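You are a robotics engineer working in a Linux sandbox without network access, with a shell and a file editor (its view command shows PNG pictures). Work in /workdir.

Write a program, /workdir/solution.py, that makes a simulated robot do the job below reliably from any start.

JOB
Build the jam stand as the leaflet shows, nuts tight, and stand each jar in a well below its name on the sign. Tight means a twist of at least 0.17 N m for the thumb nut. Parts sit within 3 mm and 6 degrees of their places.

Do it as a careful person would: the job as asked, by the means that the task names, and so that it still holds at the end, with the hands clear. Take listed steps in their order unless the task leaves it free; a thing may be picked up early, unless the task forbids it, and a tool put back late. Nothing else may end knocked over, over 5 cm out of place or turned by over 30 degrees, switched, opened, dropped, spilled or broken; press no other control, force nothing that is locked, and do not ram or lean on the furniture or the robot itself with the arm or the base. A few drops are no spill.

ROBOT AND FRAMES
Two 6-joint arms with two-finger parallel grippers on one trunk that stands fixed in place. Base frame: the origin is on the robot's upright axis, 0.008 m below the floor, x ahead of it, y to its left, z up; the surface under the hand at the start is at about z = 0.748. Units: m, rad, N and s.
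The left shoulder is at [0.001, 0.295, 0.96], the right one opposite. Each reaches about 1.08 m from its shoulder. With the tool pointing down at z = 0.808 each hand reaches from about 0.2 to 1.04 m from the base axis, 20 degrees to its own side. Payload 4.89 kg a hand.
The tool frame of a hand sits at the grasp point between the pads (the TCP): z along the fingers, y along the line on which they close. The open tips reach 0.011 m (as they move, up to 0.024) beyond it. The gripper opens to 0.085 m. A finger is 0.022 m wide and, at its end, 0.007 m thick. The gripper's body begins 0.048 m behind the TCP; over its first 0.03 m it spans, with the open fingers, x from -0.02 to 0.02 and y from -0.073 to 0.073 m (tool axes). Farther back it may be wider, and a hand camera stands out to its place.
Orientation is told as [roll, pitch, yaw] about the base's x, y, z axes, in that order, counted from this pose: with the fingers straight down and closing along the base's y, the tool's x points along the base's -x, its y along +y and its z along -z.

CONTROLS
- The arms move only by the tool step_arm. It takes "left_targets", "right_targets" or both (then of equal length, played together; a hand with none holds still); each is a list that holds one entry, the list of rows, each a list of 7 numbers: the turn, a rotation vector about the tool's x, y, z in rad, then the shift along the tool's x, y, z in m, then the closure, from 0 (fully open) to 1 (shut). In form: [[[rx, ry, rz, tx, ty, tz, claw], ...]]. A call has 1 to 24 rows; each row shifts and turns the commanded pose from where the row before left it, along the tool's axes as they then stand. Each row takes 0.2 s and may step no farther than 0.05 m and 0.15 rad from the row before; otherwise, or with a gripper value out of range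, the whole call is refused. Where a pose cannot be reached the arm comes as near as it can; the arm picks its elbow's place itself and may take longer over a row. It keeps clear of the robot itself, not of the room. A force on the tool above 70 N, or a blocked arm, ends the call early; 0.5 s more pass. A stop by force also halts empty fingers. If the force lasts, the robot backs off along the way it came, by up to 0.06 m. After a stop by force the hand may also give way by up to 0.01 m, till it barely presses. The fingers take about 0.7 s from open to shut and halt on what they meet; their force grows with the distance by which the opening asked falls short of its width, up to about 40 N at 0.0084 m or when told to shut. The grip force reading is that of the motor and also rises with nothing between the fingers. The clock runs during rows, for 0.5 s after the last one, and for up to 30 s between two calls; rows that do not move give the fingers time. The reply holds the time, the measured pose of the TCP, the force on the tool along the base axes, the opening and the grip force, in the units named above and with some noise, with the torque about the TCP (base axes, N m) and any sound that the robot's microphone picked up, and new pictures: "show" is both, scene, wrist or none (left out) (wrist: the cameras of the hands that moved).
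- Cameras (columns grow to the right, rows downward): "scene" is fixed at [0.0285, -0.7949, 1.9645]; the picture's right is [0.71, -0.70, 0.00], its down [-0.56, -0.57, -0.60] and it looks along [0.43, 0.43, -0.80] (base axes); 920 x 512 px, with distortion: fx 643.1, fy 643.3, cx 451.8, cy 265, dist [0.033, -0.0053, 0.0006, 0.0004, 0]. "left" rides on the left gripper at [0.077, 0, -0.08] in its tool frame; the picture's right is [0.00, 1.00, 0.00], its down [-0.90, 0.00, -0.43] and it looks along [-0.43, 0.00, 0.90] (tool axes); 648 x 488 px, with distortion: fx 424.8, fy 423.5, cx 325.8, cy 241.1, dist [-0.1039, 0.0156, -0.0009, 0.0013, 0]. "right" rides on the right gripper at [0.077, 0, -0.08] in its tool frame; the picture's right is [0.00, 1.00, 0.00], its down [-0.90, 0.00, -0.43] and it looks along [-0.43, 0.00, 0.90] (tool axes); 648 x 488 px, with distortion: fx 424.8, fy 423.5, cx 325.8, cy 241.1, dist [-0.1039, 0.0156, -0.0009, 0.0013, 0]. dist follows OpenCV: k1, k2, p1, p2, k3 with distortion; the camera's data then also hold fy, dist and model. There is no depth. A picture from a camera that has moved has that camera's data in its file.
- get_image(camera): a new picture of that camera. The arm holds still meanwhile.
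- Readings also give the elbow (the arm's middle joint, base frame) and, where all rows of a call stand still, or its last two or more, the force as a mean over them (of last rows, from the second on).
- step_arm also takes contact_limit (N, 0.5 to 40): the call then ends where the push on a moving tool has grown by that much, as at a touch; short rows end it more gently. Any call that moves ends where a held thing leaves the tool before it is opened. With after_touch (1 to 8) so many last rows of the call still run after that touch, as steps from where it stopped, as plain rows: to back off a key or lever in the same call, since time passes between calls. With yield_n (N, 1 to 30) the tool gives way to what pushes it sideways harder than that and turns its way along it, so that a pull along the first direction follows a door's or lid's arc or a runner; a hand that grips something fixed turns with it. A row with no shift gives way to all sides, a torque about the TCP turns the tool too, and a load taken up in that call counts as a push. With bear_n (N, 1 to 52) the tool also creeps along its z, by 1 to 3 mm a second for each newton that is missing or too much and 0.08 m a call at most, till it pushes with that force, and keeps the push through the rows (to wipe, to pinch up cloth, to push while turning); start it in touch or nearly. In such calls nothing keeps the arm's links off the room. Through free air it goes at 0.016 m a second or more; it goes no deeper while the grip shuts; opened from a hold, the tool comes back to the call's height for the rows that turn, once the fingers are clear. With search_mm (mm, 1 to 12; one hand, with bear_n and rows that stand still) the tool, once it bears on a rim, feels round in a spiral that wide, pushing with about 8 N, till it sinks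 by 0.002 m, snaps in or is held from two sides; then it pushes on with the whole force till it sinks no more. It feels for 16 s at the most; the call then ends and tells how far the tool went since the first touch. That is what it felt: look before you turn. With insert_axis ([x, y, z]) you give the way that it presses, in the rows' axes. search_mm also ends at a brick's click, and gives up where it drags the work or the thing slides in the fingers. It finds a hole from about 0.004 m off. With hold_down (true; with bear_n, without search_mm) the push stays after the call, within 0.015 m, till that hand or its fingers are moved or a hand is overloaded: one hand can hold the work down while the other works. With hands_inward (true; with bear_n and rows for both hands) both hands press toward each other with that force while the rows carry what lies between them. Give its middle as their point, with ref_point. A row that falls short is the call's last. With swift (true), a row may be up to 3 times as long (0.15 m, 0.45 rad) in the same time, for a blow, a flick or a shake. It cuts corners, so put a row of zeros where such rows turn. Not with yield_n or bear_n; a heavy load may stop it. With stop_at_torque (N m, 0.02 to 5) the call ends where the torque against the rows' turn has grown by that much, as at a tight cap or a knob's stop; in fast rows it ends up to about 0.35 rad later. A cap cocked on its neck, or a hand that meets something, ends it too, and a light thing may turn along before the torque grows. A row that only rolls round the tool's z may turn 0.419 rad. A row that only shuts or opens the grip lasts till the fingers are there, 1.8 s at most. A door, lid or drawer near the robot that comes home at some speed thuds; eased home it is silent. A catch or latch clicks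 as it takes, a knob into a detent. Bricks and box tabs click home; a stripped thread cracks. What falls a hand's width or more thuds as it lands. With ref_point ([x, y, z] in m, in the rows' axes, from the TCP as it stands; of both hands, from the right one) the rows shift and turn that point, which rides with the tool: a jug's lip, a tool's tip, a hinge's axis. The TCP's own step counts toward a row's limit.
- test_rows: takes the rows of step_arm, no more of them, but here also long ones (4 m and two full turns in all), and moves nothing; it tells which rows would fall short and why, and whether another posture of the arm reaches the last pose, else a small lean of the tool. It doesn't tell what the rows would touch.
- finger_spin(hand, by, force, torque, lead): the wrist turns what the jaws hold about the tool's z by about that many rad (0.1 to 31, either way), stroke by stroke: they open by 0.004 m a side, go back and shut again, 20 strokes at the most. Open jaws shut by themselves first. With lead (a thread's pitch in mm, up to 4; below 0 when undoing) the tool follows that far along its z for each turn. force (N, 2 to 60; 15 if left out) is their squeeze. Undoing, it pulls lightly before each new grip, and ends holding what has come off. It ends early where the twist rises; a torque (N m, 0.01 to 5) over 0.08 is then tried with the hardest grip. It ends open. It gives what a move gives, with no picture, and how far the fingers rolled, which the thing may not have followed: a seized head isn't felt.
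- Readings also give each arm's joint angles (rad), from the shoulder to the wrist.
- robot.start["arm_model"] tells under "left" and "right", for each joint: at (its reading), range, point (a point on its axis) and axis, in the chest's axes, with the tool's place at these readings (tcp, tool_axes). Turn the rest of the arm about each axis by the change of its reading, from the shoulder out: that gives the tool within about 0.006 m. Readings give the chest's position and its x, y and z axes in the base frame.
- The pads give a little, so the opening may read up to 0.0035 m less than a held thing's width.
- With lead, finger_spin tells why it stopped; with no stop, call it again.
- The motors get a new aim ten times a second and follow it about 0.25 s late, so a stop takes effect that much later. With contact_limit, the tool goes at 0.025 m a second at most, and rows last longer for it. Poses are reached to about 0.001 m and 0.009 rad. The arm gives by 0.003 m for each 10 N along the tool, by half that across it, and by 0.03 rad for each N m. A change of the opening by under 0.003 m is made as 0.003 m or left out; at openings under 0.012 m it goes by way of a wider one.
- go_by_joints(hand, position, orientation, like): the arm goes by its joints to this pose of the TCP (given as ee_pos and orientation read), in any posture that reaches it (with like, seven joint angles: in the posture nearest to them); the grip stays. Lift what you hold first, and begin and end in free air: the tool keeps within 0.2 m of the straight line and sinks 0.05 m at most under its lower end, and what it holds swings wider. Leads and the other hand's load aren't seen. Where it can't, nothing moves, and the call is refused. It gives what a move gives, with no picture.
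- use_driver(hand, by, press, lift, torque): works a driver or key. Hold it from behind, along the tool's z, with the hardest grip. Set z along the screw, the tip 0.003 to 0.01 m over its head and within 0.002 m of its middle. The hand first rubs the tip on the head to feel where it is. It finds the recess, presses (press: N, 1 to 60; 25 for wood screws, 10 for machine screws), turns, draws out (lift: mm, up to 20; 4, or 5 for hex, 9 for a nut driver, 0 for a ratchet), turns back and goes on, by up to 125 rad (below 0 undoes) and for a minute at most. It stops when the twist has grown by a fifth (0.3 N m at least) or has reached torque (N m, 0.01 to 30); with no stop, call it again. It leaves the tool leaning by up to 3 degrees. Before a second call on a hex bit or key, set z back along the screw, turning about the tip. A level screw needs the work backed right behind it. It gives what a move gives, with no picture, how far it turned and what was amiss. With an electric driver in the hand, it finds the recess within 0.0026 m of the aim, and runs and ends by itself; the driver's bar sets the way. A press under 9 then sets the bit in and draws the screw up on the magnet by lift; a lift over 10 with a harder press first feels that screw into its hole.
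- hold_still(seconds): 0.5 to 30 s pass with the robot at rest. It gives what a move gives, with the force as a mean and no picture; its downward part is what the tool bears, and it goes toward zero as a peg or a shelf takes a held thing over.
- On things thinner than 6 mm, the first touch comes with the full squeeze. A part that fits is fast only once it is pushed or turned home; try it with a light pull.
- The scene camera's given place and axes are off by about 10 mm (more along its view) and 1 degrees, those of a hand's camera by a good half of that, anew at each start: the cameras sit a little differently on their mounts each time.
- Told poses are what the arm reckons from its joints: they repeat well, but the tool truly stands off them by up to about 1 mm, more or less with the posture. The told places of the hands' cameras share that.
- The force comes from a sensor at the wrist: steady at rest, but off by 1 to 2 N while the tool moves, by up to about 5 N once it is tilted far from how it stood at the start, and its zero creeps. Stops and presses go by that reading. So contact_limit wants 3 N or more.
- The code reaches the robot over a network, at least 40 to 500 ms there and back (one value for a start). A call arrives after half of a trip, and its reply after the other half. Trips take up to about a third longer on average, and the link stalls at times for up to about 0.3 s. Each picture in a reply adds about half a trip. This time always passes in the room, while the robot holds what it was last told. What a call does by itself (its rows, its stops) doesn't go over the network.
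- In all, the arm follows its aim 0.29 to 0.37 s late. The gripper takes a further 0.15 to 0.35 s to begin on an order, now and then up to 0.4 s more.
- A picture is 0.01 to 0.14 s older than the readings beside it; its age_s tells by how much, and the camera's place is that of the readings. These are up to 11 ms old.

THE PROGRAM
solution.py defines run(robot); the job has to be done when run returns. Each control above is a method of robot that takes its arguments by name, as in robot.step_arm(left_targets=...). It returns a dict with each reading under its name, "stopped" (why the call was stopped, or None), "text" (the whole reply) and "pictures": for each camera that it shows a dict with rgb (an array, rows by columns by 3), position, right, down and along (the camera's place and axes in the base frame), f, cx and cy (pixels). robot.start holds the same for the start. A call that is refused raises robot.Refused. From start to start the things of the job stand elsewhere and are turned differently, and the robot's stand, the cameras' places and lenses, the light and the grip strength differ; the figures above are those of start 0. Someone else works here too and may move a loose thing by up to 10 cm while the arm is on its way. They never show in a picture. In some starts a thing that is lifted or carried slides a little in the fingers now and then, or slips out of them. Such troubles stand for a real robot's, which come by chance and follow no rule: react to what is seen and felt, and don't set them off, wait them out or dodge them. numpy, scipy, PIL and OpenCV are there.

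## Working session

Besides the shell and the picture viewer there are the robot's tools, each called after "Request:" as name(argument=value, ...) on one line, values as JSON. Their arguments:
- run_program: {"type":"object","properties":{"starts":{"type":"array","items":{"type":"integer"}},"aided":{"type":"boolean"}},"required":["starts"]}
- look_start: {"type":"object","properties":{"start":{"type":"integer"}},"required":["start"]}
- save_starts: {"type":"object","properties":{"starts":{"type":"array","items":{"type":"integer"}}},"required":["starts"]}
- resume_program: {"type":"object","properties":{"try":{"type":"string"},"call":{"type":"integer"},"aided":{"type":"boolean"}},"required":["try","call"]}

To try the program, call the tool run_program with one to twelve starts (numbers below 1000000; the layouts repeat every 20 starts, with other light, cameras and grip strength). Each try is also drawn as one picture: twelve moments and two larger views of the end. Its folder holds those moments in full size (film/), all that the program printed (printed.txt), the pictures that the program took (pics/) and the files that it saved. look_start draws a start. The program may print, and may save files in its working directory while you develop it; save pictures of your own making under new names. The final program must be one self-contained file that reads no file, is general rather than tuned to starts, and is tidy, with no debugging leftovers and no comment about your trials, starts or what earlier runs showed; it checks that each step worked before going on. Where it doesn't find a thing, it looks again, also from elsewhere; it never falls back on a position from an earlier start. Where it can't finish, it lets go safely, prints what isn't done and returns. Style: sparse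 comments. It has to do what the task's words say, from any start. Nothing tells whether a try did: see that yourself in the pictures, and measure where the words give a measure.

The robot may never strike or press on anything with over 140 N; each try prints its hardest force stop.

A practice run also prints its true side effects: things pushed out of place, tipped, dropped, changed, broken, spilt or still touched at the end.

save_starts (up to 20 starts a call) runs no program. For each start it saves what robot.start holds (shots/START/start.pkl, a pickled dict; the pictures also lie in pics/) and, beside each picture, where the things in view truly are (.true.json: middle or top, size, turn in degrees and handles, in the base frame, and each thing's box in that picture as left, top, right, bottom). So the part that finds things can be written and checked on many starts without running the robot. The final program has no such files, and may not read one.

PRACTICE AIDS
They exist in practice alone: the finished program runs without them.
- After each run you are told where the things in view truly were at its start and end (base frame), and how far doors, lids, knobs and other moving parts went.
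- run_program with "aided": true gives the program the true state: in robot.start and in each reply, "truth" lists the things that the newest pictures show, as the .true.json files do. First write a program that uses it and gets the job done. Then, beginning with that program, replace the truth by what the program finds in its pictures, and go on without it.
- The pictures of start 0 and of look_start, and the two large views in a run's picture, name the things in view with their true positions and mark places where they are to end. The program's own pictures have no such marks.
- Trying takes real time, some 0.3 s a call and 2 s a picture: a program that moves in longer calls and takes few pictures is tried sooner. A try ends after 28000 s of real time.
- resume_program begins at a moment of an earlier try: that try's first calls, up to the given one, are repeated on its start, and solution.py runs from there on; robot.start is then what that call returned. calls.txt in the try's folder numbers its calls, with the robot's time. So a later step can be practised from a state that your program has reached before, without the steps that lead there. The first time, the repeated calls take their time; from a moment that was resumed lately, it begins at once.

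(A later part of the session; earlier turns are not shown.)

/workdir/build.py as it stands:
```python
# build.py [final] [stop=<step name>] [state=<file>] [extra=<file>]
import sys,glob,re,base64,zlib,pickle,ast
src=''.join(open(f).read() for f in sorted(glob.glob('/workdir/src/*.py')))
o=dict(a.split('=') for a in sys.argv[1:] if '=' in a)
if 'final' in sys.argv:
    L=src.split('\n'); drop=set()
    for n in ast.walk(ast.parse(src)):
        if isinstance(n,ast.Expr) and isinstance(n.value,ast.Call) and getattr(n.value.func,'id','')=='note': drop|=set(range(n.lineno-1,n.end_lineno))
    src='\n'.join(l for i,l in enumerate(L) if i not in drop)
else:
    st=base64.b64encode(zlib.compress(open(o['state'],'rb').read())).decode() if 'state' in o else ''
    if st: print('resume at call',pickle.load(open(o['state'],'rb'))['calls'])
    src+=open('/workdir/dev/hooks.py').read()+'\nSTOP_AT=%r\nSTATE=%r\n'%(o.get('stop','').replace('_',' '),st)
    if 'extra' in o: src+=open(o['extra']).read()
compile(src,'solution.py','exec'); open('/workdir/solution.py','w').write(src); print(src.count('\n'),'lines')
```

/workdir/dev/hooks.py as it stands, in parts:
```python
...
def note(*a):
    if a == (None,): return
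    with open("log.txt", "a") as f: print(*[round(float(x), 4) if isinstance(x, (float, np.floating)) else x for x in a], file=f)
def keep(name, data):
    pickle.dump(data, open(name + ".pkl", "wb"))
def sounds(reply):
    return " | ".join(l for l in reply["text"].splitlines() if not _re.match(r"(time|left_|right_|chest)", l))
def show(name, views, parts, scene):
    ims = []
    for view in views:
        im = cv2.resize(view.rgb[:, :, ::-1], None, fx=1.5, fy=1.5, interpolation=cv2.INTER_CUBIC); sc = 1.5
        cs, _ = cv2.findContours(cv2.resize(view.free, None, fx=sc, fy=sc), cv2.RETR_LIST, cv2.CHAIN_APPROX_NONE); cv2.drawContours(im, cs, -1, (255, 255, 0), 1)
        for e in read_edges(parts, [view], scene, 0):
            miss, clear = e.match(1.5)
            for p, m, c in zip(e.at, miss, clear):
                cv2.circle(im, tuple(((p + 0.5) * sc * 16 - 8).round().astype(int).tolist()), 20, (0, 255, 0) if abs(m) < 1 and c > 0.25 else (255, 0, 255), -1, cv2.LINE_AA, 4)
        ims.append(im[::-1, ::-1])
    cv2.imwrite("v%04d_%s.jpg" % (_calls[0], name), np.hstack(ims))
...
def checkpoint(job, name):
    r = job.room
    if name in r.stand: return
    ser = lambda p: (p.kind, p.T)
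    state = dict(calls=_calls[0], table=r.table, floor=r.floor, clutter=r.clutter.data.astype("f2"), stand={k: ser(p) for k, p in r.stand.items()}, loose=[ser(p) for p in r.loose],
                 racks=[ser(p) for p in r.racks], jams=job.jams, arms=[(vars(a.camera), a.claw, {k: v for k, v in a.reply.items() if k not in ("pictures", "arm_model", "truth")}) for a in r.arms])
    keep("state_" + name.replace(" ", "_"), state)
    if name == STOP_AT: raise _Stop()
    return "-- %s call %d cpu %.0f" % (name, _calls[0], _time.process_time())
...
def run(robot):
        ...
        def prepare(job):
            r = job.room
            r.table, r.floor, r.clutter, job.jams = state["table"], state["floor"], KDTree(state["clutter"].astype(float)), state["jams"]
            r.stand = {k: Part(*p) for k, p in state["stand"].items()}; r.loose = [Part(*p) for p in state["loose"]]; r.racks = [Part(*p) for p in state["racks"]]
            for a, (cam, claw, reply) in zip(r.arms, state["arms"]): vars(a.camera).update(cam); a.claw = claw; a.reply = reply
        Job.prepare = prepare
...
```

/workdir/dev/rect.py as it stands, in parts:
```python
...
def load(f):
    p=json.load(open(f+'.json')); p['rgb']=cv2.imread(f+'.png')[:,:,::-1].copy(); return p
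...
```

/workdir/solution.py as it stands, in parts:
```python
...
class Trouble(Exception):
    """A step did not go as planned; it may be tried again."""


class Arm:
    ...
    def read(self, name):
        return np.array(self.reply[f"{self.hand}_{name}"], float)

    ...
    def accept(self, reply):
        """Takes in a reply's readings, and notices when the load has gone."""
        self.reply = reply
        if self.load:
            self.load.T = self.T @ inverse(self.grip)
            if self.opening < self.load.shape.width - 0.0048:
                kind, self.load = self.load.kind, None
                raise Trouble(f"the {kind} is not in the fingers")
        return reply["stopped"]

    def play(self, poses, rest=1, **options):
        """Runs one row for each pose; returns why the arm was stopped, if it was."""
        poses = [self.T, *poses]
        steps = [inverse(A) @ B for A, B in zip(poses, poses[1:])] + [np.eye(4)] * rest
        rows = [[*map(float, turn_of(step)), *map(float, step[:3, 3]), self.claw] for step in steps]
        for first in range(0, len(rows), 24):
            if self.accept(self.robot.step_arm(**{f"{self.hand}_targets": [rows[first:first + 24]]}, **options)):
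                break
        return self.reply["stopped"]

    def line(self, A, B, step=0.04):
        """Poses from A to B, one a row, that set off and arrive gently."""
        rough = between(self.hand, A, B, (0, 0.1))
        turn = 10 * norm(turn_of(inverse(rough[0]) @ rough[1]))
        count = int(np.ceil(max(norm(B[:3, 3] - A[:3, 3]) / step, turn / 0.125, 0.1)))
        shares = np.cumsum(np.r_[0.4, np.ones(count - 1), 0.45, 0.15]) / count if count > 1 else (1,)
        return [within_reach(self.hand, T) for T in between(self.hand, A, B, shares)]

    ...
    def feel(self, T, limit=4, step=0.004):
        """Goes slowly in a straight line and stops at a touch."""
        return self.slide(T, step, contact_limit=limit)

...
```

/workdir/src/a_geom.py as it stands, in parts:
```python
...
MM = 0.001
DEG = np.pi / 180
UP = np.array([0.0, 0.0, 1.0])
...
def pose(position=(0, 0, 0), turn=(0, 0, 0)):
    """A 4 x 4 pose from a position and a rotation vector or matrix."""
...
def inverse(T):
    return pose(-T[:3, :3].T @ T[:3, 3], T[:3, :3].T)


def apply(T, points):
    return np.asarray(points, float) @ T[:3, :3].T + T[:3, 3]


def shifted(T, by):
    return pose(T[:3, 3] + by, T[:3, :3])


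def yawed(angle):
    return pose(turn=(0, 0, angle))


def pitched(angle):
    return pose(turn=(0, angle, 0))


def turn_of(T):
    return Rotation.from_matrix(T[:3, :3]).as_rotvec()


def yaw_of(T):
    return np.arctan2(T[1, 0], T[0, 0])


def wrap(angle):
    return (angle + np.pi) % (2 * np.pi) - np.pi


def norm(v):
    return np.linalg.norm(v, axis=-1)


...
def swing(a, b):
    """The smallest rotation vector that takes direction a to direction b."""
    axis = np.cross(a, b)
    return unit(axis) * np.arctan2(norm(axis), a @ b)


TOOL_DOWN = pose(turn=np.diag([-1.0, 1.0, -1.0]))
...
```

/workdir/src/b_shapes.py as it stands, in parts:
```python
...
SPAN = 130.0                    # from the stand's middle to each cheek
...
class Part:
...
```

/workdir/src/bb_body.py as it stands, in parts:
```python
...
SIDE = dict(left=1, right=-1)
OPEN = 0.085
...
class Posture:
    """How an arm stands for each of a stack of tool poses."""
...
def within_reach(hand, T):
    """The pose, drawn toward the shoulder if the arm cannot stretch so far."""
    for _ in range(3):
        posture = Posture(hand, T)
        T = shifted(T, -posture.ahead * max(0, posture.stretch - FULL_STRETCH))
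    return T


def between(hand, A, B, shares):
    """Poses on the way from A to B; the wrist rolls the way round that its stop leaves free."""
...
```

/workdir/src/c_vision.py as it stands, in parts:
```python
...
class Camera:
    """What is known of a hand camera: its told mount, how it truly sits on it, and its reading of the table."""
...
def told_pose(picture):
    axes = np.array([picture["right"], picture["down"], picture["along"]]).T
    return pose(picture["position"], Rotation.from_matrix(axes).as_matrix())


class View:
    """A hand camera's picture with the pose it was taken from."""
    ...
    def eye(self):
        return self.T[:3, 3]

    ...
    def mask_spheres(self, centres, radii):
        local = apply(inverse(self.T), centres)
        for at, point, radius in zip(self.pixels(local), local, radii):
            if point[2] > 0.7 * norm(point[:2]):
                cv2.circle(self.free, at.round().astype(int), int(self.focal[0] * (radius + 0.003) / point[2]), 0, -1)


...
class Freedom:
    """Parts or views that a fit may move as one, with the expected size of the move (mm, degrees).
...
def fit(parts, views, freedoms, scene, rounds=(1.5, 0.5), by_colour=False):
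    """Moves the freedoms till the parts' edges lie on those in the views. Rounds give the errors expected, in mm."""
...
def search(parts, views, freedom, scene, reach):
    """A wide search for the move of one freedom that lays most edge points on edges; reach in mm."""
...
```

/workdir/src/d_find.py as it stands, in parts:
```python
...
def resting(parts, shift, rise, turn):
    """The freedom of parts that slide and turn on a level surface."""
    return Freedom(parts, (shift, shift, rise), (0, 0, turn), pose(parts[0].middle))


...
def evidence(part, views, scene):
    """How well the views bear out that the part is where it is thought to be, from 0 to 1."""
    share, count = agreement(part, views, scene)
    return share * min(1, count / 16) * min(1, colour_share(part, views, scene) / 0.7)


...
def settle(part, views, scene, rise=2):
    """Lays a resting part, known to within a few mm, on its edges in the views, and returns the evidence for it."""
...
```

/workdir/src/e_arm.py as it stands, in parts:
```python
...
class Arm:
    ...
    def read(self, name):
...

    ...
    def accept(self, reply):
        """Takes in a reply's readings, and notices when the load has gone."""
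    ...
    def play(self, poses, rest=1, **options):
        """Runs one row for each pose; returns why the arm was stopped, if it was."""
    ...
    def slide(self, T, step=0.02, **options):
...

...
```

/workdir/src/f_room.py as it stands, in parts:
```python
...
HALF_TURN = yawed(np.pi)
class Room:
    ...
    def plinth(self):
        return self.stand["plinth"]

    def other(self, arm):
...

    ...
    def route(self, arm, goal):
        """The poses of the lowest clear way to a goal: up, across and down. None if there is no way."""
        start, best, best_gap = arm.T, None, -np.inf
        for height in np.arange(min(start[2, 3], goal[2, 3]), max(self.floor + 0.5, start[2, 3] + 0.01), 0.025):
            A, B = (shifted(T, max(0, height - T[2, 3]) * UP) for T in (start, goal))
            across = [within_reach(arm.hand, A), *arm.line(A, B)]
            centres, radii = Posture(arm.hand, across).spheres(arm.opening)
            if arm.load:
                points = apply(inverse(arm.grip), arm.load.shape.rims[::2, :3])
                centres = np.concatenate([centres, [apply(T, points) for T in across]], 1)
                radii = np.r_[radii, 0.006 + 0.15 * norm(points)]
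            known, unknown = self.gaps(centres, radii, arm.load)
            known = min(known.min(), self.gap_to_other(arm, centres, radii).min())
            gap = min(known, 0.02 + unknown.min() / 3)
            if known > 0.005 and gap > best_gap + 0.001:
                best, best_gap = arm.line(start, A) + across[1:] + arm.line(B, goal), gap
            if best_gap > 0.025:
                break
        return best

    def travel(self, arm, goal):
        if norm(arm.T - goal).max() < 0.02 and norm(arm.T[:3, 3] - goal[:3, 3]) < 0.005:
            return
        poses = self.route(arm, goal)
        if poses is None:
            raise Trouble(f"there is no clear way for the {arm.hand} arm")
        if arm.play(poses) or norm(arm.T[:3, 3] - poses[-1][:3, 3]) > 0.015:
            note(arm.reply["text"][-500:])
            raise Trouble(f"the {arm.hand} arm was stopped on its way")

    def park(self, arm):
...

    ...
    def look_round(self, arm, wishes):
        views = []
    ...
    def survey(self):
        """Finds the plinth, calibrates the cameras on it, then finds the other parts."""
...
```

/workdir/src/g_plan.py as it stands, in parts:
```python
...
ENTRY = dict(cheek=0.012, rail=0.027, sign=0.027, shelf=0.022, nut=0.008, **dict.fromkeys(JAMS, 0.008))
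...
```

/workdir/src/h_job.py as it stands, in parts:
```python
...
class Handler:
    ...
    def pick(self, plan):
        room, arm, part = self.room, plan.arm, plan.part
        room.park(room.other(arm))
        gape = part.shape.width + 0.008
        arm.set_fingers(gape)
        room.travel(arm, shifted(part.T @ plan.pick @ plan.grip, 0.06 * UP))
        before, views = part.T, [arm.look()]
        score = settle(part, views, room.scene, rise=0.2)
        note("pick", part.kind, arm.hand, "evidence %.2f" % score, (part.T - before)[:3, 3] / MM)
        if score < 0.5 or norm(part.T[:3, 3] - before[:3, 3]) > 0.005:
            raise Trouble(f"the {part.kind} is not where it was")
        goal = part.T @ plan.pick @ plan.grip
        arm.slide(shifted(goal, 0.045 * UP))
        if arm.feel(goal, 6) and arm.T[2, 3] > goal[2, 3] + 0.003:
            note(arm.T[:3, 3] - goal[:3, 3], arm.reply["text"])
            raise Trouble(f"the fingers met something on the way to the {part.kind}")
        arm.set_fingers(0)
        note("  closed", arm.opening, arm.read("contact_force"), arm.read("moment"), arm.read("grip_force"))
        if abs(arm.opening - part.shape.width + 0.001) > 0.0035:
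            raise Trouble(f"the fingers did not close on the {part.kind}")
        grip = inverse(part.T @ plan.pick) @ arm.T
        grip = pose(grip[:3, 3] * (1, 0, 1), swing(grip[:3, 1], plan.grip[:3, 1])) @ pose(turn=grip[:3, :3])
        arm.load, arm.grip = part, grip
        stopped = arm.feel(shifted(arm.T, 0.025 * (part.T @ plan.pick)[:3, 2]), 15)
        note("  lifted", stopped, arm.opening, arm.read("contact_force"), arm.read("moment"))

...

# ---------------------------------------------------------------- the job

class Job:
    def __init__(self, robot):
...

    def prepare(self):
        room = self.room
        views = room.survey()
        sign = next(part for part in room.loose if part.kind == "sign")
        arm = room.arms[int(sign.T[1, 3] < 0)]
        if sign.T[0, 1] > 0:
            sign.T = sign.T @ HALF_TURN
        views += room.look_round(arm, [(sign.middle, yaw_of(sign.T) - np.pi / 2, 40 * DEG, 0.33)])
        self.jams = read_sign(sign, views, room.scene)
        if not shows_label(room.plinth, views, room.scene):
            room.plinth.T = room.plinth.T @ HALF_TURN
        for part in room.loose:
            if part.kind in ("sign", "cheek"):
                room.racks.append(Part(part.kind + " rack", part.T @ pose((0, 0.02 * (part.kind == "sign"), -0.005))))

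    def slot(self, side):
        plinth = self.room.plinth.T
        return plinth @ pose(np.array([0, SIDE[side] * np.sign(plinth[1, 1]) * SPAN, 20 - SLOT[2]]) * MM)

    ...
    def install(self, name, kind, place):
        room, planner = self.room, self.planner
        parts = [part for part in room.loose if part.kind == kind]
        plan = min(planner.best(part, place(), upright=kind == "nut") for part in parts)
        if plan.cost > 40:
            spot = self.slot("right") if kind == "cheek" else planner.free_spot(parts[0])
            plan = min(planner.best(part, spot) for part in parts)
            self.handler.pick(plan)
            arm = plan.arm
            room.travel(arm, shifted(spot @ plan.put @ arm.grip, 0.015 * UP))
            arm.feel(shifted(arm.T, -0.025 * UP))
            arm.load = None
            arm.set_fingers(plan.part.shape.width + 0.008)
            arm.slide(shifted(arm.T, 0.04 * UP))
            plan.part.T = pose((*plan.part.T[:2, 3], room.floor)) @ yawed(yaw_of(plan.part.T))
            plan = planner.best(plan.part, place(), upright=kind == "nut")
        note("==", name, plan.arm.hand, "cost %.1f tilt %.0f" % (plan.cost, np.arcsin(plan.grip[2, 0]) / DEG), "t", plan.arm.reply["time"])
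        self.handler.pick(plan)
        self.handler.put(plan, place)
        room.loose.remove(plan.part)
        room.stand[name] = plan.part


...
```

```bash
cd /workdir && cat > /tmp/q.py <<'E'
exec(open('/workdir/dev/common.py').read())
q=pickle.load(open('runs/010_start1/q.pkl','rb'))
P=lambda r: pose(r[2],Rotation.from_euler('xyz',r[3]).as_matrix())@TOOL_DOWN
np.set_printoptions(precision=2,floatmode='fixed',sign=' ')
p=np.array([(inverse(P(q[0]))@P(b))[:3,3]/MM for b in q[:56]])
g=np.arange(-2.2,2.2,0.02); res=[]
for kx in np.arange(0,2.2,0.02):
    K=np.stack(np.meshgrid([kx],g,g),-1).reshape(-1,3); K=K[norm(K)>0.4]
    s=abs(np.exp(2j*np.pi*K@p.T).mean(1)); i=s.argmax(); res.append((s[i],K[i]))
for s,k in sorted(res,key=lambda r:-r[0])[:8]: print(round(s,2),k,1/norm(k))
for ax in range(3):
    k=np.arange(0.4,6,0.005); s=abs(np.exp(2j*np.pi*np.outer(k,p[:,ax])).mean(1)); print(ax,1/k[s.argmax()],s.max())
aim=P(q[55])
for a,b in list(zip(q,q[1:]))[55:80]:
    aim=aim@pose(turn=b[1][:3])
    print(b[1][:3]*1000,turn_of(inverse(P(a))@P(b))*1000,turn_of(inverse(aim)@P(b))*1000,(inverse(P(a))@P(b))[:3,3]/MM)
E
python /tmp/q.py
```

```text
0.52 [ 0.68 -1.44 -1.24] 0.49546252205588637
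0.51 [ 1.46 -1.98 -2.20] 0.30300248038845673
0.49 [ 0.44  0.00  0.34] 1.798375003164012
0.49 [ 1.82 -1.26  0.00] 0.4517539514526257
0.48 [ 0.00  1.78 -1.66] 0.4108586880911893
0.48 [ 2.18 -1.10  0.00] 0.40953351214698874
0.48 [ 0.50  0.70 -0.16] 1.142875802206234
0.48 [ 1.76 -1.02 -0.04] 0.4914969315696597
0 0.34662045060658553 0.35131660441264523
1 0.4494382022471907 0.3240157998796509
2 0.21253985122210395 0.31979586131282295
[-22.92 -12.53  52.91] [-26.60 -10.64  55.88] [-3.61  1.95  3.01] [ 0.01 -0.22 -0.10]
[-35.86  58.59  31.00] [-33.43  55.83  29.34] [-1.29 -0.80  1.24] [ 0.31  0.05 -0.60]
[-16.83  16.98 -14.28] [-16.42  15.70  -9.96] [-0.92 -2.16  5.52] [ 0.02  0.09  0.71]
[-14.22   0.46 -57.99] [-13.55   7.65 -55.45] [-0.36  4.91  8.08] [-0.21  0.03 -0.31]
[ -0.77  56.59 -25.74] [ -4.31  53.77 -36.86] [-4.14  2.01 -3.16] [ 0.09 -0.19  0.09]
[ 29.79  -6.87 -34.89] [ 34.87  -2.81 -26.17] [ 0.82  6.05  5.44] [-0.08  0.19 -0.19]
[ 48.60 -57.98 -23.58] [ 43.72 -63.85 -25.97] [-3.89  0.33  2.99] [ 0.22  0.14  0.34]
[ 59.88 -28.54  41.89] [ 64.77 -24.72  40.16] [ 1.15  4.34  1.16] [ 0.01  0.01 -0.20]
[ 12.68  36.72  15.64] [ 13.30  34.90  18.37] [ 1.74  2.53  3.90] [-0.19  0.12 -0.11]
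[-16.48  31.29 -56.82] [-20.24  27.62 -57.09] [-2.18 -1.23  3.64] [ 0.73 -0.27  0.05]
[ -6.38 -15.38  -2.75] [-2.00 -9.00  0.26] [ 2.26  5.13  6.66] [-0.56  0.12  0.05]
[-44.69 -33.30   7.45] [-47.37 -37.97   7.16] [-0.17  0.15  6.46] [ 0.14 -0.39 -0.08]
[-13.47  35.00  12.62] [-14.38  37.81   7.98] [-1.21  2.90  1.81] [-0.41  0.09 -0.11]
[ 43.35  27.88  12.22] [ 42.97  25.87  12.24] [-1.62  0.98  1.72] [ 0.11  0.19  0.11]
[-25.49  33.93 -29.85] [-23.55  32.07 -29.72] [ 0.25 -0.94  1.82] [ 0.60 -0.22  0.06]
[-50.97  55.54   4.80] [-54.30  57.87   4.47] [-3.17  1.30  1.41] [-0.18  0.02  0.28]
[ 32.87   3.51  13.39] [ 35.95   4.20  15.94] [-0.07  2.11  3.90] [-0.09  0.33  0.52]
[-55.93 -37.58  20.96] [-61.83 -38.24  19.41] [-5.81  1.33  2.55] [ 0.02 -0.62 -0.52]
[  8.47 -40.97  54.24] [ 12.80 -44.53  56.12] [-1.35 -1.99  4.59] [ 0.44  0.26 -0.01]
[-41.48   1.24 -42.72] [-41.13   1.80 -41.73] [-0.93 -1.68  5.50] [-0.82  0.03  0.11]
[ 26.08 -26.84 -43.90] [ 24.78 -21.00 -49.20] [-2.22  4.16  0.21] [ 0.30  0.19 -0.35]
[-54.48 -39.02 -36.98] [-52.13 -41.30 -33.17] [ 0.12  1.73  4.22] [-0.08 -0.05 -0.01]
[ 4.44 -5.88 54.88] [-2.46 -8.25 55.33] [-6.72 -0.46  4.70] [ 0.06 -0.07 -0.11]
[ 54.50  35.59  20.59] [ 58.37  34.57  14.17] [-2.91 -1.31 -1.84] [ 0.07 -0.01  0.41]
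[ 41.40  52.65 -57.29] [ 42.88  54.79 -51.97] [-1.46  0.74  3.37] [-0.35  0.03 -0.13]
```

```bash
cd /workdir && cat > /tmp/x.py <<'E'

def run(robot):
    a=Arm(robot,'left'); rng=np.random.default_rng(1); out=[]
    a.slide(pose((0.7,0.3,0.98),(0,0,0.5))@TOOL_DOWN,0.04); a.play([],rest=3)
    def rec(tag,d): out.append((tag,d,a.read('ee_pos'),a.read('orientation'),a.read('joint angles'),a.reply['time'],a.read('contact_force'),a.read('moment'),a.reply.get('left_mean force')))
    def row(tag,d,n=1,pre=(),**kw):
        d=np.array(d,float)*MM
        rows=[[*map(float,np.array(p)*MM),0] for p in pre]
        a.accept(robot.step_arm(left_targets=[rows+[[*map(float,d/n),0]]*n+[[0]*7]*3],**kw)); rec(tag,d+sum(np.array(p)*MM for p in pre))
    rec('0',np.zeros(6)); E=np.eye(6)
    for i in range(3): row('still',0*E[0])
    for i in range(9): row('x',0.25*E[3])
    for i in range(9): row('x',-0.25*E[3])
    for i in range(9): row('z',0.25*E[5])
    for i in range(6): row('z',2*E[5])
    for i in range(3): row('zc',10*E[5],5,contact_limit=5)
    for i in range(3): row('z',-10*E[5],2)
    for i in range(6): row('y',1.7*E[4])
    for i in range(9): row('rz',2.5*E[2])
    for i in range(6): row('rz',-14*E[2])
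    for i in range(6): k=rng.uniform(15,40); row('krz',-k*E[2],pre=[k*E[2]])
    for i in range(6): k=rng.uniform(2,4); row('kx',-k*E[3],pre=[k*E[3]])
    keep('q',out)
E
python build.py extra=/tmp/x.py
```

```text
1445 lines
```

Request:
run_program(starts=[1])

```text
start 1: the program ran to its end; ended at 141 s after 77 calls; force stops 0; side effects: none; picture: runs/011_start1/film.png
truly, at the start (base frame, m): stand plinth middle [0.822, -0.193, 0.76], turned -105.0 degrees; stepped cheek middle [0.792, -0.49, 0.822], turned -84.0 degrees; stepped cheek middle [0.786, -0.437, 0.822], turned -84.0 degrees; cross rail middle [0.597, -0.135, 0.768], turned -108.0 degrees; jam sign middle [0.635, -0.147, 0.797], turned -108.0 degrees; jar shelf middle [0.794, 0.058, 0.757], turned -8.0 degrees; jar shelf middle [0.806, 0.143, 0.757], turned -6.0 degrees; gooseberry jar middle [0.564, -0.405, 0.774], turned -100.0 degrees; apricot jar middle [0.575, -0.615, 0.774], turned 117.0 degrees; strawberry jar middle [0.554, -0.533, 0.774], turned 30.0 degrees; blackberry jar middle [0.638, -0.339, 0.774], turned -10.0 degrees; blackberry jar middle [0.644, -0.452, 0.774], turned -79.0 degrees; strawberry jar middle [0.734, -0.695, 0.774], turned 51.0 degrees; apricot jar middle [0.732, -0.608, 0.774], turned -6.0 degrees; gooseberry jar middle [0.967, -0.585, 0.774], turned 41.0 degrees; thumb nut middle [0.607, 0.082, 0.758], turned -130.0 degrees
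truly, at the end (base frame, m): stand plinth middle [0.822, -0.193, 0.76], turned -105.0 degrees; stepped cheek middle [0.792, -0.49, 0.822], turned -84.0 degrees; stepped cheek middle [0.786, -0.437, 0.822], turned -84.0 degrees; cross rail middle [0.597, -0.135, 0.768], turned -108.0 degrees; jam sign middle [0.635, -0.147, 0.797], turned -108.0 degrees; jar shelf middle [0.794, 0.058, 0.757], turned -8.0 degrees; jar shelf middle [0.806, 0.143, 0.757], turned -6.0 degrees; gooseberry jar middle [0.564, -0.405, 0.774], turned -100.0 degrees; apricot jar middle [0.575, -0.615, 0.774], turned 117.0 degrees; strawberry jar middle [0.554, -0.533, 0.774], turned 30.0 degrees; blackberry jar middle [0.638, -0.339, 0.774], turned -10.0 degrees; blackberry jar middle [0.644, -0.452, 0.774], turned -79.0 degrees; strawberry jar middle [0.734, -0.695, 0.774], turned 51.0 degrees; apricot jar middle [0.732, -0.608, 0.774], turned -6.0 degrees; gooseberry jar middle [0.967, -0.585, 0.774], turned 41.0 degrees; thumb nut middle [0.607, 0.082, 0.758], turned -130.0 degrees
```

```bash
cd /workdir && cat > /tmp/q.py <<'E'
exec(open('/workdir/dev/common.py').read())
q=pickle.load(open('runs/011_start1/q.pkl','rb'))
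P=lambda r: pose(r[2],Rotation.from_euler('xyz',r[3]).as_matrix())@TOOL_DOWN
cum=np.zeros(6); f=lambda v,p=1:' '.join('%.*f'%(p,x) for x in v)
for b in q:
    cum+=b[1]/MM; D=inverse(P(q[0]))@P(b)
    print(b[0],f(cum[2:]),'|',f(turn_of(D)*1000,0),'|',f(D[:3,3]/MM))
F=np.array([b[6] for b in q]);M=np.array([b[7] for b in q]);mf=np.array([b[8] for b in q])
print(F.std(0),M.std(0),mf.std(0),mf.mean(0),F.mean(0))
print(np.linalg.lstsq(np.c_[F,F[:,0]*0+1],M,rcond=None)[0].round(3).tolist(), (M-np.c_[F,F[:,0]*0+1]@np.linalg.lstsq(np.c_[F,F[:,0]*0+1],M,rcond=None)[0]).std(0).tolist())
E
python /tmp/q.py
```

```text
0 0.0 0.0 0.0 0.0 | 0 0 0 | 0.0 0.0 0.0
still 0.0 0.0 0.0 0.0 | 0 0 0 | 0.0 0.0 0.0
still 0.0 0.0 0.0 0.0 | 0 0 0 | 0.0 0.0 0.0
still 0.0 0.0 0.0 0.0 | 0 0 0 | 0.0 0.0 0.0
x 0.0 0.2 0.0 0.0 | 0 0 0 | 0.0 0.0 0.0
x 0.0 0.5 0.0 0.0 | 0 0 0 | 0.0 0.0 0.0
x 0.0 0.8 0.0 0.0 | 0 0 0 | 0.0 0.0 0.0
x 0.0 1.0 0.0 0.0 | 0 0 0 | 0.9 -0.1 0.2
x 0.0 1.2 0.0 0.0 | 0 0 0 | 0.9 -0.1 0.2
x 0.0 1.5 0.0 0.0 | 0 0 0 | 0.9 -0.1 0.2
x 0.0 1.8 0.0 0.0 | 0 0 0 | 0.9 -0.1 0.2
x 0.0 2.0 0.0 0.0 | 0 0 0 | 0.9 -0.1 0.2
x 0.0 2.2 0.0 0.0 | 0 0 0 | 1.7 0.2 0.1
x 0.0 2.0 0.0 0.0 | 0 0 0 | 1.7 0.2 0.1
x 0.0 1.8 0.0 0.0 | 0 0 0 | 1.7 0.2 0.1
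x 0.0 1.5 0.0 0.0 | 0 0 0 | 1.7 0.2 0.1
x 0.0 1.2 0.0 0.0 | 0 0 0 | 0.9 0.5 0.1
x 0.0 1.0 0.0 0.0 | 0 0 0 | 0.9 0.5 0.1
x 0.0 0.8 0.0 0.0 | 0 0 0 | 0.9 0.5 0.1
x 0.0 0.5 0.0 0.0 | 0 0 0 | 0.9 0.5 0.1
x 0.0 0.2 0.0 0.0 | 0 0 0 | 0.9 0.5 0.1
x 0.0 0.0 0.0 0.0 | 0 0 0 | -0.0 0.7 0.1
z 0.0 0.0 0.0 0.2 | 0 0 0 | -0.0 0.7 0.1
z 0.0 0.0 0.0 0.5 | 0 0 0 | -0.0 0.7 0.1
z 0.0 0.0 0.0 0.8 | 0 0 0 | -0.0 0.7 0.1
z 0.0 0.0 0.0 1.0 | 0 0 0 | -0.0 0.7 0.1
z 0.0 0.0 0.0 1.2 | 0 0 0 | -0.3 0.6 1.0
z 0.0 0.0 0.0 1.5 | 0 0 0 | -0.3 0.6 1.0
z 0.0 0.0 0.0 1.8 | 0 0 0 | -0.3 0.6 1.0
z 0.0 0.0 0.0 2.0 | 0 0 0 | -0.3 0.6 1.0
z 0.0 0.0 0.0 2.2 | 0 0 0 | -0.3 0.6 1.0
z 0.0 0.0 0.0 4.2 | 0 0 0 | -0.3 0.5 3.7
z 0.0 0.0 0.0 6.2 | 0 0 0 | 0.0 0.6 5.9
z 0.0 0.0 0.0 8.2 | 0 0 0 | -0.0 0.7 7.9
z 0.0 0.0 0.0 10.2 | 0 0 0 | -0.2 0.4 9.8
z 0.0 0.0 0.0 12.2 | 0 0 0 | -0.3 0.5 11.7
z 0.0 0.0 0.0 14.2 | 0 0 0 | -0.3 0.6 13.6
zc 0.0 0.0 0.0 24.2 | 0 0 0 | 0.1 0.5 24.0
zc 0.0 0.0 0.0 34.2 | 0 0 0 | 0.4 0.5 34.1
zc 0.0 0.0 0.0 44.2 | 0 0 0 | 0.4 0.5 43.6
z 0.0 0.0 0.0 34.2 | 0 0 0 | 0.1 0.4 34.1
z 0.0 0.0 0.0 24.2 | 0 0 0 | 0.0 0.2 23.4
z 0.0 0.0 0.0 14.2 | 0 0 0 | 0.2 0.2 13.5
y 0.0 0.0 1.7 14.2 | 0 0 0 | 0.1 2.0 13.6
y 0.0 0.0 3.4 14.2 | 0 0 0 | 0.3 3.9 13.5
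y 0.0 0.0 5.1 14.2 | 0 0 0 | -0.0 5.8 13.8
y 0.0 0.0 6.8 14.2 | 0 0 0 | 0.4 6.5 13.8
y 0.0 0.0 8.5 14.2 | 0 0 0 | -0.5 8.7 13.7
y 0.0 0.0 10.2 14.2 | 0 0 0 | -0.1 10.6 13.8
rz 2.5 0.0 10.2 14.2 | 0 0 0 | -0.1 10.6 13.9
rz 5.0 0.0 10.2 14.2 | 0 0 0 | -0.1 10.6 13.9
rz 7.5 0.0 10.2 14.2 | 0 0 0 | -0.1 10.6 13.9
rz 10.0 0.0 10.2 14.2 | 0 0 0 | -0.1 10.6 13.9
rz 12.5 0.0 10.2 14.2 | 1 0 9 | -0.1 10.6 13.8
rz 15.0 0.0 10.2 14.2 | 1 0 9 | -0.1 10.6 13.8
rz 17.5 0.0 10.2 14.2 | 1 0 9 | -0.1 10.6 13.8
rz 20.0 0.0 10.2 14.2 | 0 1 18 | -0.1 10.6 13.8
rz 22.5 0.0 10.2 14.2 | 0 1 18 | -0.2 10.7 13.8
rz 8.5 0.0 10.2 14.2 | 0 0 2 | -0.1 10.6 13.8
rz -5.5 0.0 10.2 14.2 | -0 -0 -12 | -0.1 10.6 13.8
rz -19.5 0.0 10.2 14.2 | -0 -0 -21 | -0.2 10.7 13.8
rz -33.5 0.0 10.2 14.2 | -0 0 -38 | -0.2 10.7 13.7
rz -47.5 0.0 10.2 14.2 | -0 -0 -52 | -0.2 10.7 13.7
rz -61.5 0.0 10.2 14.2 | -0 -0 -68 | -0.2 10.7 13.7
krz -61.5 0.0 10.2 14.2 | -0 0 -64 | -0.2 10.7 13.7
krz -61.5 0.0 10.2 14.2 | -0 0 -64 | -0.3 10.6 13.6
krz -61.5 0.0 10.2 14.2 | -0 -0 -68 | -0.3 10.6 13.6
krz -61.5 0.0 10.2 14.2 | -0 0 -66 | -0.3 10.6 13.6
krz -61.5 0.0 10.2 14.2 | -0 -0 -68 | -0.3 10.6 13.6
krz -61.5 0.0 10.2 14.2 | -0 0 -66 | -0.3 10.6 13.5
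kx -61.5 0.0 10.2 14.2 | -0 0 -66 | 0.1 10.6 13.5
kx -61.5 0.0 10.2 14.2 | -0 0 -66 | -0.3 10.6 13.4
kx -61.5 0.0 10.2 14.2 | -0 0 -66 | -0.2 10.7 13.3
kx -61.5 0.0 10.2 14.2 | -0 0 -66 | 0.3 10.5 14.1
kx -61.5 0.0 10.2 14.2 | -0 0 -66 | 0.1 10.5 14.2
kx -61.5 0.0 10.2 14.2 | -0 0 -66 | -0.0 10.6 14.0
[0.18 0.21 0.24] [0.03 0.03 0.01] [0.15 0.17 0.22] [-0.14 -0.24  0.28] [-0.14 -0.24  0.27]
[[0.018, 0.155, -0.001], [-0.146, 0.017, 0.002], [0.009, 0.007, 0.023], [-0.013, -0.01, -0.008]] [0.011436164658716564, 0.010767822714265558, 0.009776521500894938]
```

```bash
cd /workdir && cat > src/e_arm.py <<'E'


# ---------------------------------------------------------------- moving an arm

class Trouble(Exception):
    """A step did not go as planned; it may be tried again."""


class Lost(Trouble):
    """A part is no longer where it was known to be."""

    def __init__(self, part, message):
        super().__init__(f"the {part.kind} {message}")
        self.part = part


class Arm:
    def __init__(self, robot, hand):
        self.robot, self.hand, self.side, self.reply = robot, hand, SIDE[hand], robot.start
        self.camera = Camera(inverse(self.T) @ told_pose(robot.start["pictures"][hand]))
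        self.home = pose((0.45, self.side * 0.6, 1.1)) @ TOOL_DOWN
        self.aim, self.claw = self.T, 0.0
        self.load = self.grip = None

    def read(self, name):
        return np.array(self.reply[f"{self.hand}_{name}"], float)

    @property
    def T(self):
        return pose(self.read("ee_pos"), Rotation.from_euler("xyz", self.read("orientation")).as_matrix()) @ TOOL_DOWN

    @property
    def opening(self):
        return float(self.read("opening"))

    @property
    def wrench(self):
        return np.r_[self.read("contact_force"), self.read("moment")]

    def accept(self, reply, aim=None):
        """Takes in a reply's readings, and notices when the load has gone."""
        self.reply = reply
        self.aim = self.T if aim is None or reply["stopped"] else aim
        if self.load:
            self.load.T = self.T @ inverse(self.grip)
            if self.opening < self.load.shape.width - 0.0048:
                part, self.load = self.load, None
                raise Lost(part, "slipped out of the fingers")
        return reply["stopped"]

    def play(self, poses, rest=1, **options):
        """Runs one row for each pose; returns why the arm was stopped, if it was."""
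        poses = [self.aim, *poses]
        poses += poses[-1:] * rest
        for first in range(0, len(poses) - 1, 24):
            batch = poses[first:first + 25]
            steps = [inverse(A) @ B for A, B in zip(batch, batch[1:])]
            rows = [np.r_[turn_of(step), step[:3, 3], self.claw].round(7).tolist() for step in steps]
            if self.accept(self.robot.step_arm(**{f"{self.hand}_targets": [rows]}, **options), batch[-1]):
                break
        return self.reply["stopped"]

    def fly(self, poses, **options):
        """Plays poses that end in free air, where the commanded pose cannot lie far from the measured one."""
        stopped = self.play(poses, **options)
        lag = inverse(self.T) @ self.aim
        self.aim = self.T @ pose(np.clip(lag[:3, 3], -0.0008, 0.0008), np.clip(turn_of(lag), -0.007, 0.007))
        return stopped

    def line(self, A, B, step=0.04):
        """Poses from A to B, one a row, that set off and arrive gently."""
        rough = between(self.hand, A, B, (0, 0.1))
        turn = 10 * norm(turn_of(inverse(rough[0]) @ rough[1]))
        count = int(np.ceil(max(norm(B[:3, 3] - A[:3, 3]) / step, turn / 0.125, 0.1)))
        shares = np.cumsum(np.r_[0.4, np.ones(count - 1), 0.45, 0.15]) / count if count > 1 else (1,)
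        return [within_reach(self.hand, T) for T in between(self.hand, A, B, shares)]

    def slide(self, T, step=0.02, **options):
        return self.fly(self.line(self.aim, T, step), **options)

    def feel(self, T, limit=4, step=0.004):
        """Goes slowly in a straight line and stops at a touch."""
        return self.slide(T, step, contact_limit=limit)

    def nudge(self, *shifts):
        """Makes small shifts with a pause after each, and returns the force and moment at rest."""
        self.play([shifted(self.aim, shift) for shift in np.cumsum(shifts, 0).repeat(2, 0)], rest=2)
        return self.wrench

    def align(self, T):
        """Goes to a pose with an exact heading: the wrist stops a little differently after each swing."""
        self.slide(T)
        for attempt in range(10):
            miss = turn_of(T @ inverse(self.T))[2]
            if abs(miss) < 0.0011 + 0.0002 * attempt:
                break
            swings = (0.4 * miss + (-1) ** attempt * (0.015 + 0.0023 * attempt), 0.4 * miss)
            self.play([pose(self.aim[:3, 3], (yawed(angle) @ self.aim)[:3, :3]) for angle in swings])
        note("  align", attempt, miss / MM)

    def set_fingers(self, opening):
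        self.claw = float(np.clip(1 - opening / OPEN, 0, 1))
        self.play([], rest=2)

    def look(self):
        picture = self.robot.get_image(camera=self.hand)["pictures"][self.hand]
        return View(picture, self.camera, self.opening)

    def spheres(self):
        return Posture(self.hand, self.T).spheres(self.opening)
E
python - <<'E'
import re
s=open('/workdir/src/f_room.py').read()
s=s.replace("start, best, best_gap = arm.T, None, -np.inf","start, best, best_gap = arm.aim, None, -np.inf").replace("if arm.play(poses) or","if arm.fly(poses) or")
open('/workdir/src/f_room.py','w').write(s)
s=open('/workdir/src/h_job.py').read()
job=s[s.index('\n\n# ---------------------------------------------------------------- the job'):]
open('/workdir/src/j_job.py','w').write(job)
E
rm src/h_job.py
cat > src/h_handle.py <<'E'


# ---------------------------------------------------------------- handling one part

HOVER = 0.028
SLACK = 0.008


def side_steps(kind, height):
    """Steps along and across a part that lead round the place where it was held up."""
    places = [np.zeros(3)]
    for radius in (0.8, 1.5, 2.2):
        if kind in ("rail", "sign"):
            angles = np.array([0, np.pi]) + np.pi / 2 * (height > 0.0195)
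        else:
            angles = 2 * np.pi * np.arange(0, 1, 1 / round(7 * radius)) + np.pi / 2
        places += [radius * MM * np.array([np.cos(angle), np.sin(angle), 0]) for angle in angles]
    return iter(np.diff(places, axis=0) * (0.6 if kind == "cheek" else 1, 1, 0))


class Handler:
    def __init__(self, room):
        self.room = room

    def pick(self, plan):
        room, arm, part = self.room, plan.arm, plan.part
        room.park(room.other(arm))
        arm.set_fingers(part.shape.width + SLACK)
        room.travel(arm, shifted(part.T @ plan.pick @ plan.grip, 0.06 * UP))
        before, views = part.T, [arm.look()]
        score = settle(part, views, room.scene, rise=0.2)
        note("pick", part.kind, arm.hand, "evidence %.2f" % score, (part.T - before)[:3, 3] / MM)
        if score < 0.5 or norm(part.T[:3, 3] - before[:3, 3]) > 0.005:
            note(show("moved", views, [part], room.scene))
            raise Lost(part, "is not where it was")
        goal = part.T @ plan.pick @ plan.grip
        arm.slide(shifted(goal, 0.045 * UP))
        if arm.feel(goal, 6) and arm.T[2, 3] > goal[2, 3] + 0.003:
            raise Lost(part, "or something beside it was in the fingers' way")
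        arm.set_fingers(0)
        note("  closed", arm.opening, arm.wrench, arm.read("grip_force"))
        if abs(arm.opening - part.shape.width + 0.001) > 0.0035:
            raise Lost(part, "was not between the fingers")
        grip = inverse(part.T @ plan.pick) @ arm.T
        grip = pose(grip[:3, 3] * (1, 0, 1), swing(grip[:3, 1], plan.grip[:3, 1])) @ pose(turn=grip[:3, :3])
        arm.load, arm.grip = part, grip
        stopped = arm.feel(shifted(arm.aim, 0.025 * (part.T @ plan.pick)[:3, 2]), 15)
        note("  lifted", stopped, arm.opening, arm.wrench)

    def watch(self, helper, goal, load):
        """The other hand's pictures of a load that hangs over its place."""
        s, facing = helper.side, wrap(2 * yaw_of(self.room.plinth.T)) / 2
        target = goal[:3, 3] + 0.025 * UP + (0 if load.shape.round else 0.07 * s * goal[1, 0] * goal[:3, 0])
        return self.room.look_round(helper, [(target, facing - s * 88 * DEG, 45 * DEG, 0.3),
                                             (target, facing - s * 25 * DEG, 50 * DEG, 0.33)])

    def gauge(self, arm, others):
        """Measures where the load is in the fingers, where it may have slid, together with the stand below it."""
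        room, load, own = self.room, arm.load, arm.look()
        stand, views = list(room.stand.values()), [own, *others]
        frame = [part for part in stand if not part.shape.round]
        pads = arm.T @ pose((0, 0, 0.012))

        def shared():
            return [resting(stand, 1, 0, 0.3), Freedom([own, load], 0.5, 0.05, pads),
                    *(Freedom([view], 0.5, 0.05) for view in others)]

        base = room.plinth.T
        fit(frame, views, shared(), room.scene, (3, 1.5))
        start, results = load.T, []
        for sunk in MM * np.array([0, 0, 6, 12, 18, 24]):
            load.T = shifted(start, -sunk * UP)
            if results:
                search([load], views, Freedom([load], (4, 0, 4), (0, 4, 0), pads), room.scene, 15)
            fit([load], views, [Freedom([load], (2, 0.3, 2), (0.3, 2, 0.3), pads)], room.scene, (2, 1))
            results.append((evidence(load, views, room.scene), load.T))
            if results[-1][0] > 0.8:
                break
        score, load.T = max(results, key=lambda result: result[0])
        freedoms = [Freedom([load], (1, 0.3, 1), (0.3, 1, 0.3), pads)]
        freedoms += [resting([part], 0.4, 0.1, 0.15) for part in frame[1:]]
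        fit(frame + [load], views, freedoms + shared(), room.scene, (1, 0.4))
        note("  gauge", len(views), "slid", (arm.grip @ inverse(arm.T) @ load.T)[:3, 3] / MM, turn_of(arm.grip @ inverse(arm.T) @ load.T) / DEG,
             "stand", (room.plinth.T - base)[:2, 3] / MM, "ev", np.array([r[0] for r in results]), "%.2f" % evidence(room.plinth, views, room.scene))
        note(show(load.kind, views, frame + [load], room.scene))
        arm.grip = inverse(load.T) @ arm.T
        return score

    def lower(self, arm, goal, touch):
        """Lowers the load into its seat, one end first, and tries close beside wherever it is held up.
        Returns whether it came to rest on the seat."""
        load = arm.load
        half = np.inf if load.shape.round else min(load.shape.high[0], SPAN * MM)
        slope = 0.003 / half
        arm.align(shifted(goal, (ENTRY[load.kind] + (0.011 if slope else 0.008)) * UP) @ pitched(slope) @ arm.grip)
        zero = np.mean([arm.nudge((*0.6 * (goal - load.T)[:2, 3], -0.0018)) for _ in range(3)], 0)
        note("  miss", (inverse(goal) @ load.T)[:3, 3] / MM)
        held_at, steps, shifts = np.inf, None, [-0.0016 * UP]
        for _ in range(110):
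            force, moment = (arm.nudge(*shifts) - zero).reshape(2, 3)
            height, shifts = load.T[2, 3] - goal[2, 3], [-0.0016 * UP]
            note("     .", (inverse(goal) @ load.T)[:3, 3] / MM, force @ goal[:3, :3], moment @ goal[:3, :3])
            if force[2] + abs(moment @ goal[:3, 1]) / half > touch:
                if height < 0.0025:
                    return True
                if height < held_at - 0.003:
                    held_at, steps = height, side_steps(load.kind, height)
                step = next(steps, None)
                note("    held at %.1f" % (height / MM))
                if step is None:
                    break
                shifts = [0.003 * UP, goal[:3, :3] @ step + 0.0005 * UP, -0.0035 * UP]
            elif slope and height < 0.006:
                arm.play([arm.aim @ inverse(arm.grip) @ pitched(-slope) @ arm.grip])
                slope = 0
            elif height < -0.003:
                break
        return False

    def release(self, arm):
        """Opens the fingers a little and draws the hand straight up."""
        arm.load = None
        arm.set_fingers(arm.opening + SLACK)
        arm.slide(shifted(arm.aim, 0.06 * UP), 0.01)

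    def put(self, plan, place):
        room, arm, part = self.room, plan.arm, plan.part
        helper, hover = room.other(arm), (ENTRY[part.kind] + HOVER) * UP
        room.travel(arm, shifted(place() @ plan.put @ arm.grip, hover))
        for touch in (1.4, 2.4, 3.4):
            others = self.watch(helper, place(), part)
            self.gauge(arm, others)
            if self.lower(arm, place() @ plan.put, touch):
                break
            arm.feel(shifted(arm.aim, hover - (part.T - place())[2, 3] * UP), 12)
        else:
            raise Trouble(f"the {part.kind} does not go into its place")
        self.release(arm)
        part.T = place()
        views = [arm.look()]
        if others:
            views.append(helper.look())
            views[-1].mask_spheres(*arm.spheres())
        stand = [*room.stand.values(), part]
        freedoms = [resting([part], 0.5, 0.5, 0.2), resting(stand, 1, 0, 0.3)]
        fit(stand, views, freedoms + [Freedom([view], 0.5, 0.05) for view in views], room.scene, (2, 1, 0.4))
        note("  placed", *[(f.spent * f.sigma / np.repeat([MM, DEG], 3))[[0, 1, 2, 5]] for f in freedoms], "ev %.2f" % evidence(part, views, room.scene))
E
python - <<'E'
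s=open('/workdir/src/j_job.py').read()
a=s.index("    def prepare(self):"); b=s.index("    def slot(self")
s=s[:a]+'''    def read_face(self, part, views, sight, reader):
        """Reads the marked face of a part, from closer by if need be, and turns the part's frame to suit.
        Sight is the heading, in that frame, along which the face is seen."""
        room = self.room
        if np.cos(yaw_of(part.T) + sight) < 0:
            part.T = part.T @ HALF_TURN
        arm = room.arms[int(part.T[1, 3] < 0)]
        room.park(room.other(arm))
        for _ in range(2):
            target = apply(part.T, part.shape.middle - yawed(sight)[:3, 0] * part.shape.high)
            for aside, slant in ((0, 35), (0, 22), (40, 40), (-40, 40)):
                views += room.look_round(arm, [(target, wrap(yaw_of(part.T) + sight + aside * DEG), slant * DEG, 0.33)])
                reading = reader(part, views, room.scene)
                if reading:
                    return reading
            part.T = part.T @ HALF_TURN
        raise Trouble(f"the front of the {part.kind} cannot be made out")

    def prepare(self):
        room = self.room
        views = room.survey()
        sign = next(part for part in room.loose if part.kind == "sign")
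        self.jams = self.read_face(sign, views, -np.pi / 2, read_sign)
        self.read_face(room.plinth, views, 0, shows_label)
        for part in room.loose:
            if part.kind in ("sign", "cheek"):
                room.racks.append(Part(part.kind + " rack", part.T @ pose((0, 0.02 * (part.kind == "sign"), -0.005))))

'''+s[b:]
s=s.replace('''            arm.feel(shifted(arm.T, -0.025 * UP))
            arm.load = None
            arm.set_fingers(plan.part.shape.width + 0.008)
            arm.slide(shifted(arm.T, 0.04 * UP))
''','''            arm.feel(shifted(arm.T, -0.025 * UP))
            self.handler.release(arm)
''')
open('/workdir/src/j_job.py','w').write(s)
s=open('/workdir/dev/hooks.py').read()
s=s.replace("a.claw, {k: v","(a.claw, a.aim), {k: v").replace("a.claw = claw;","a.claw, a.aim = claw;")
s=s.replace('r"(time|left_|right_|chest)"','r"(time|left_|right_|chest|left joints|right joints)"')
s=s.replace("fx=1.5, fy=1.5, interpolation=cv2.INTER_CUBIC); sc = 1.5","fx=1, fy=1); sc = 1").replace("), 20, (0, 255, 0)","), 13, (0, 255, 0)")
open('/workdir/dev/hooks.py','w').write(s)
E
python build.py stop=lower_left_nut
```

```text
1512 lines
```

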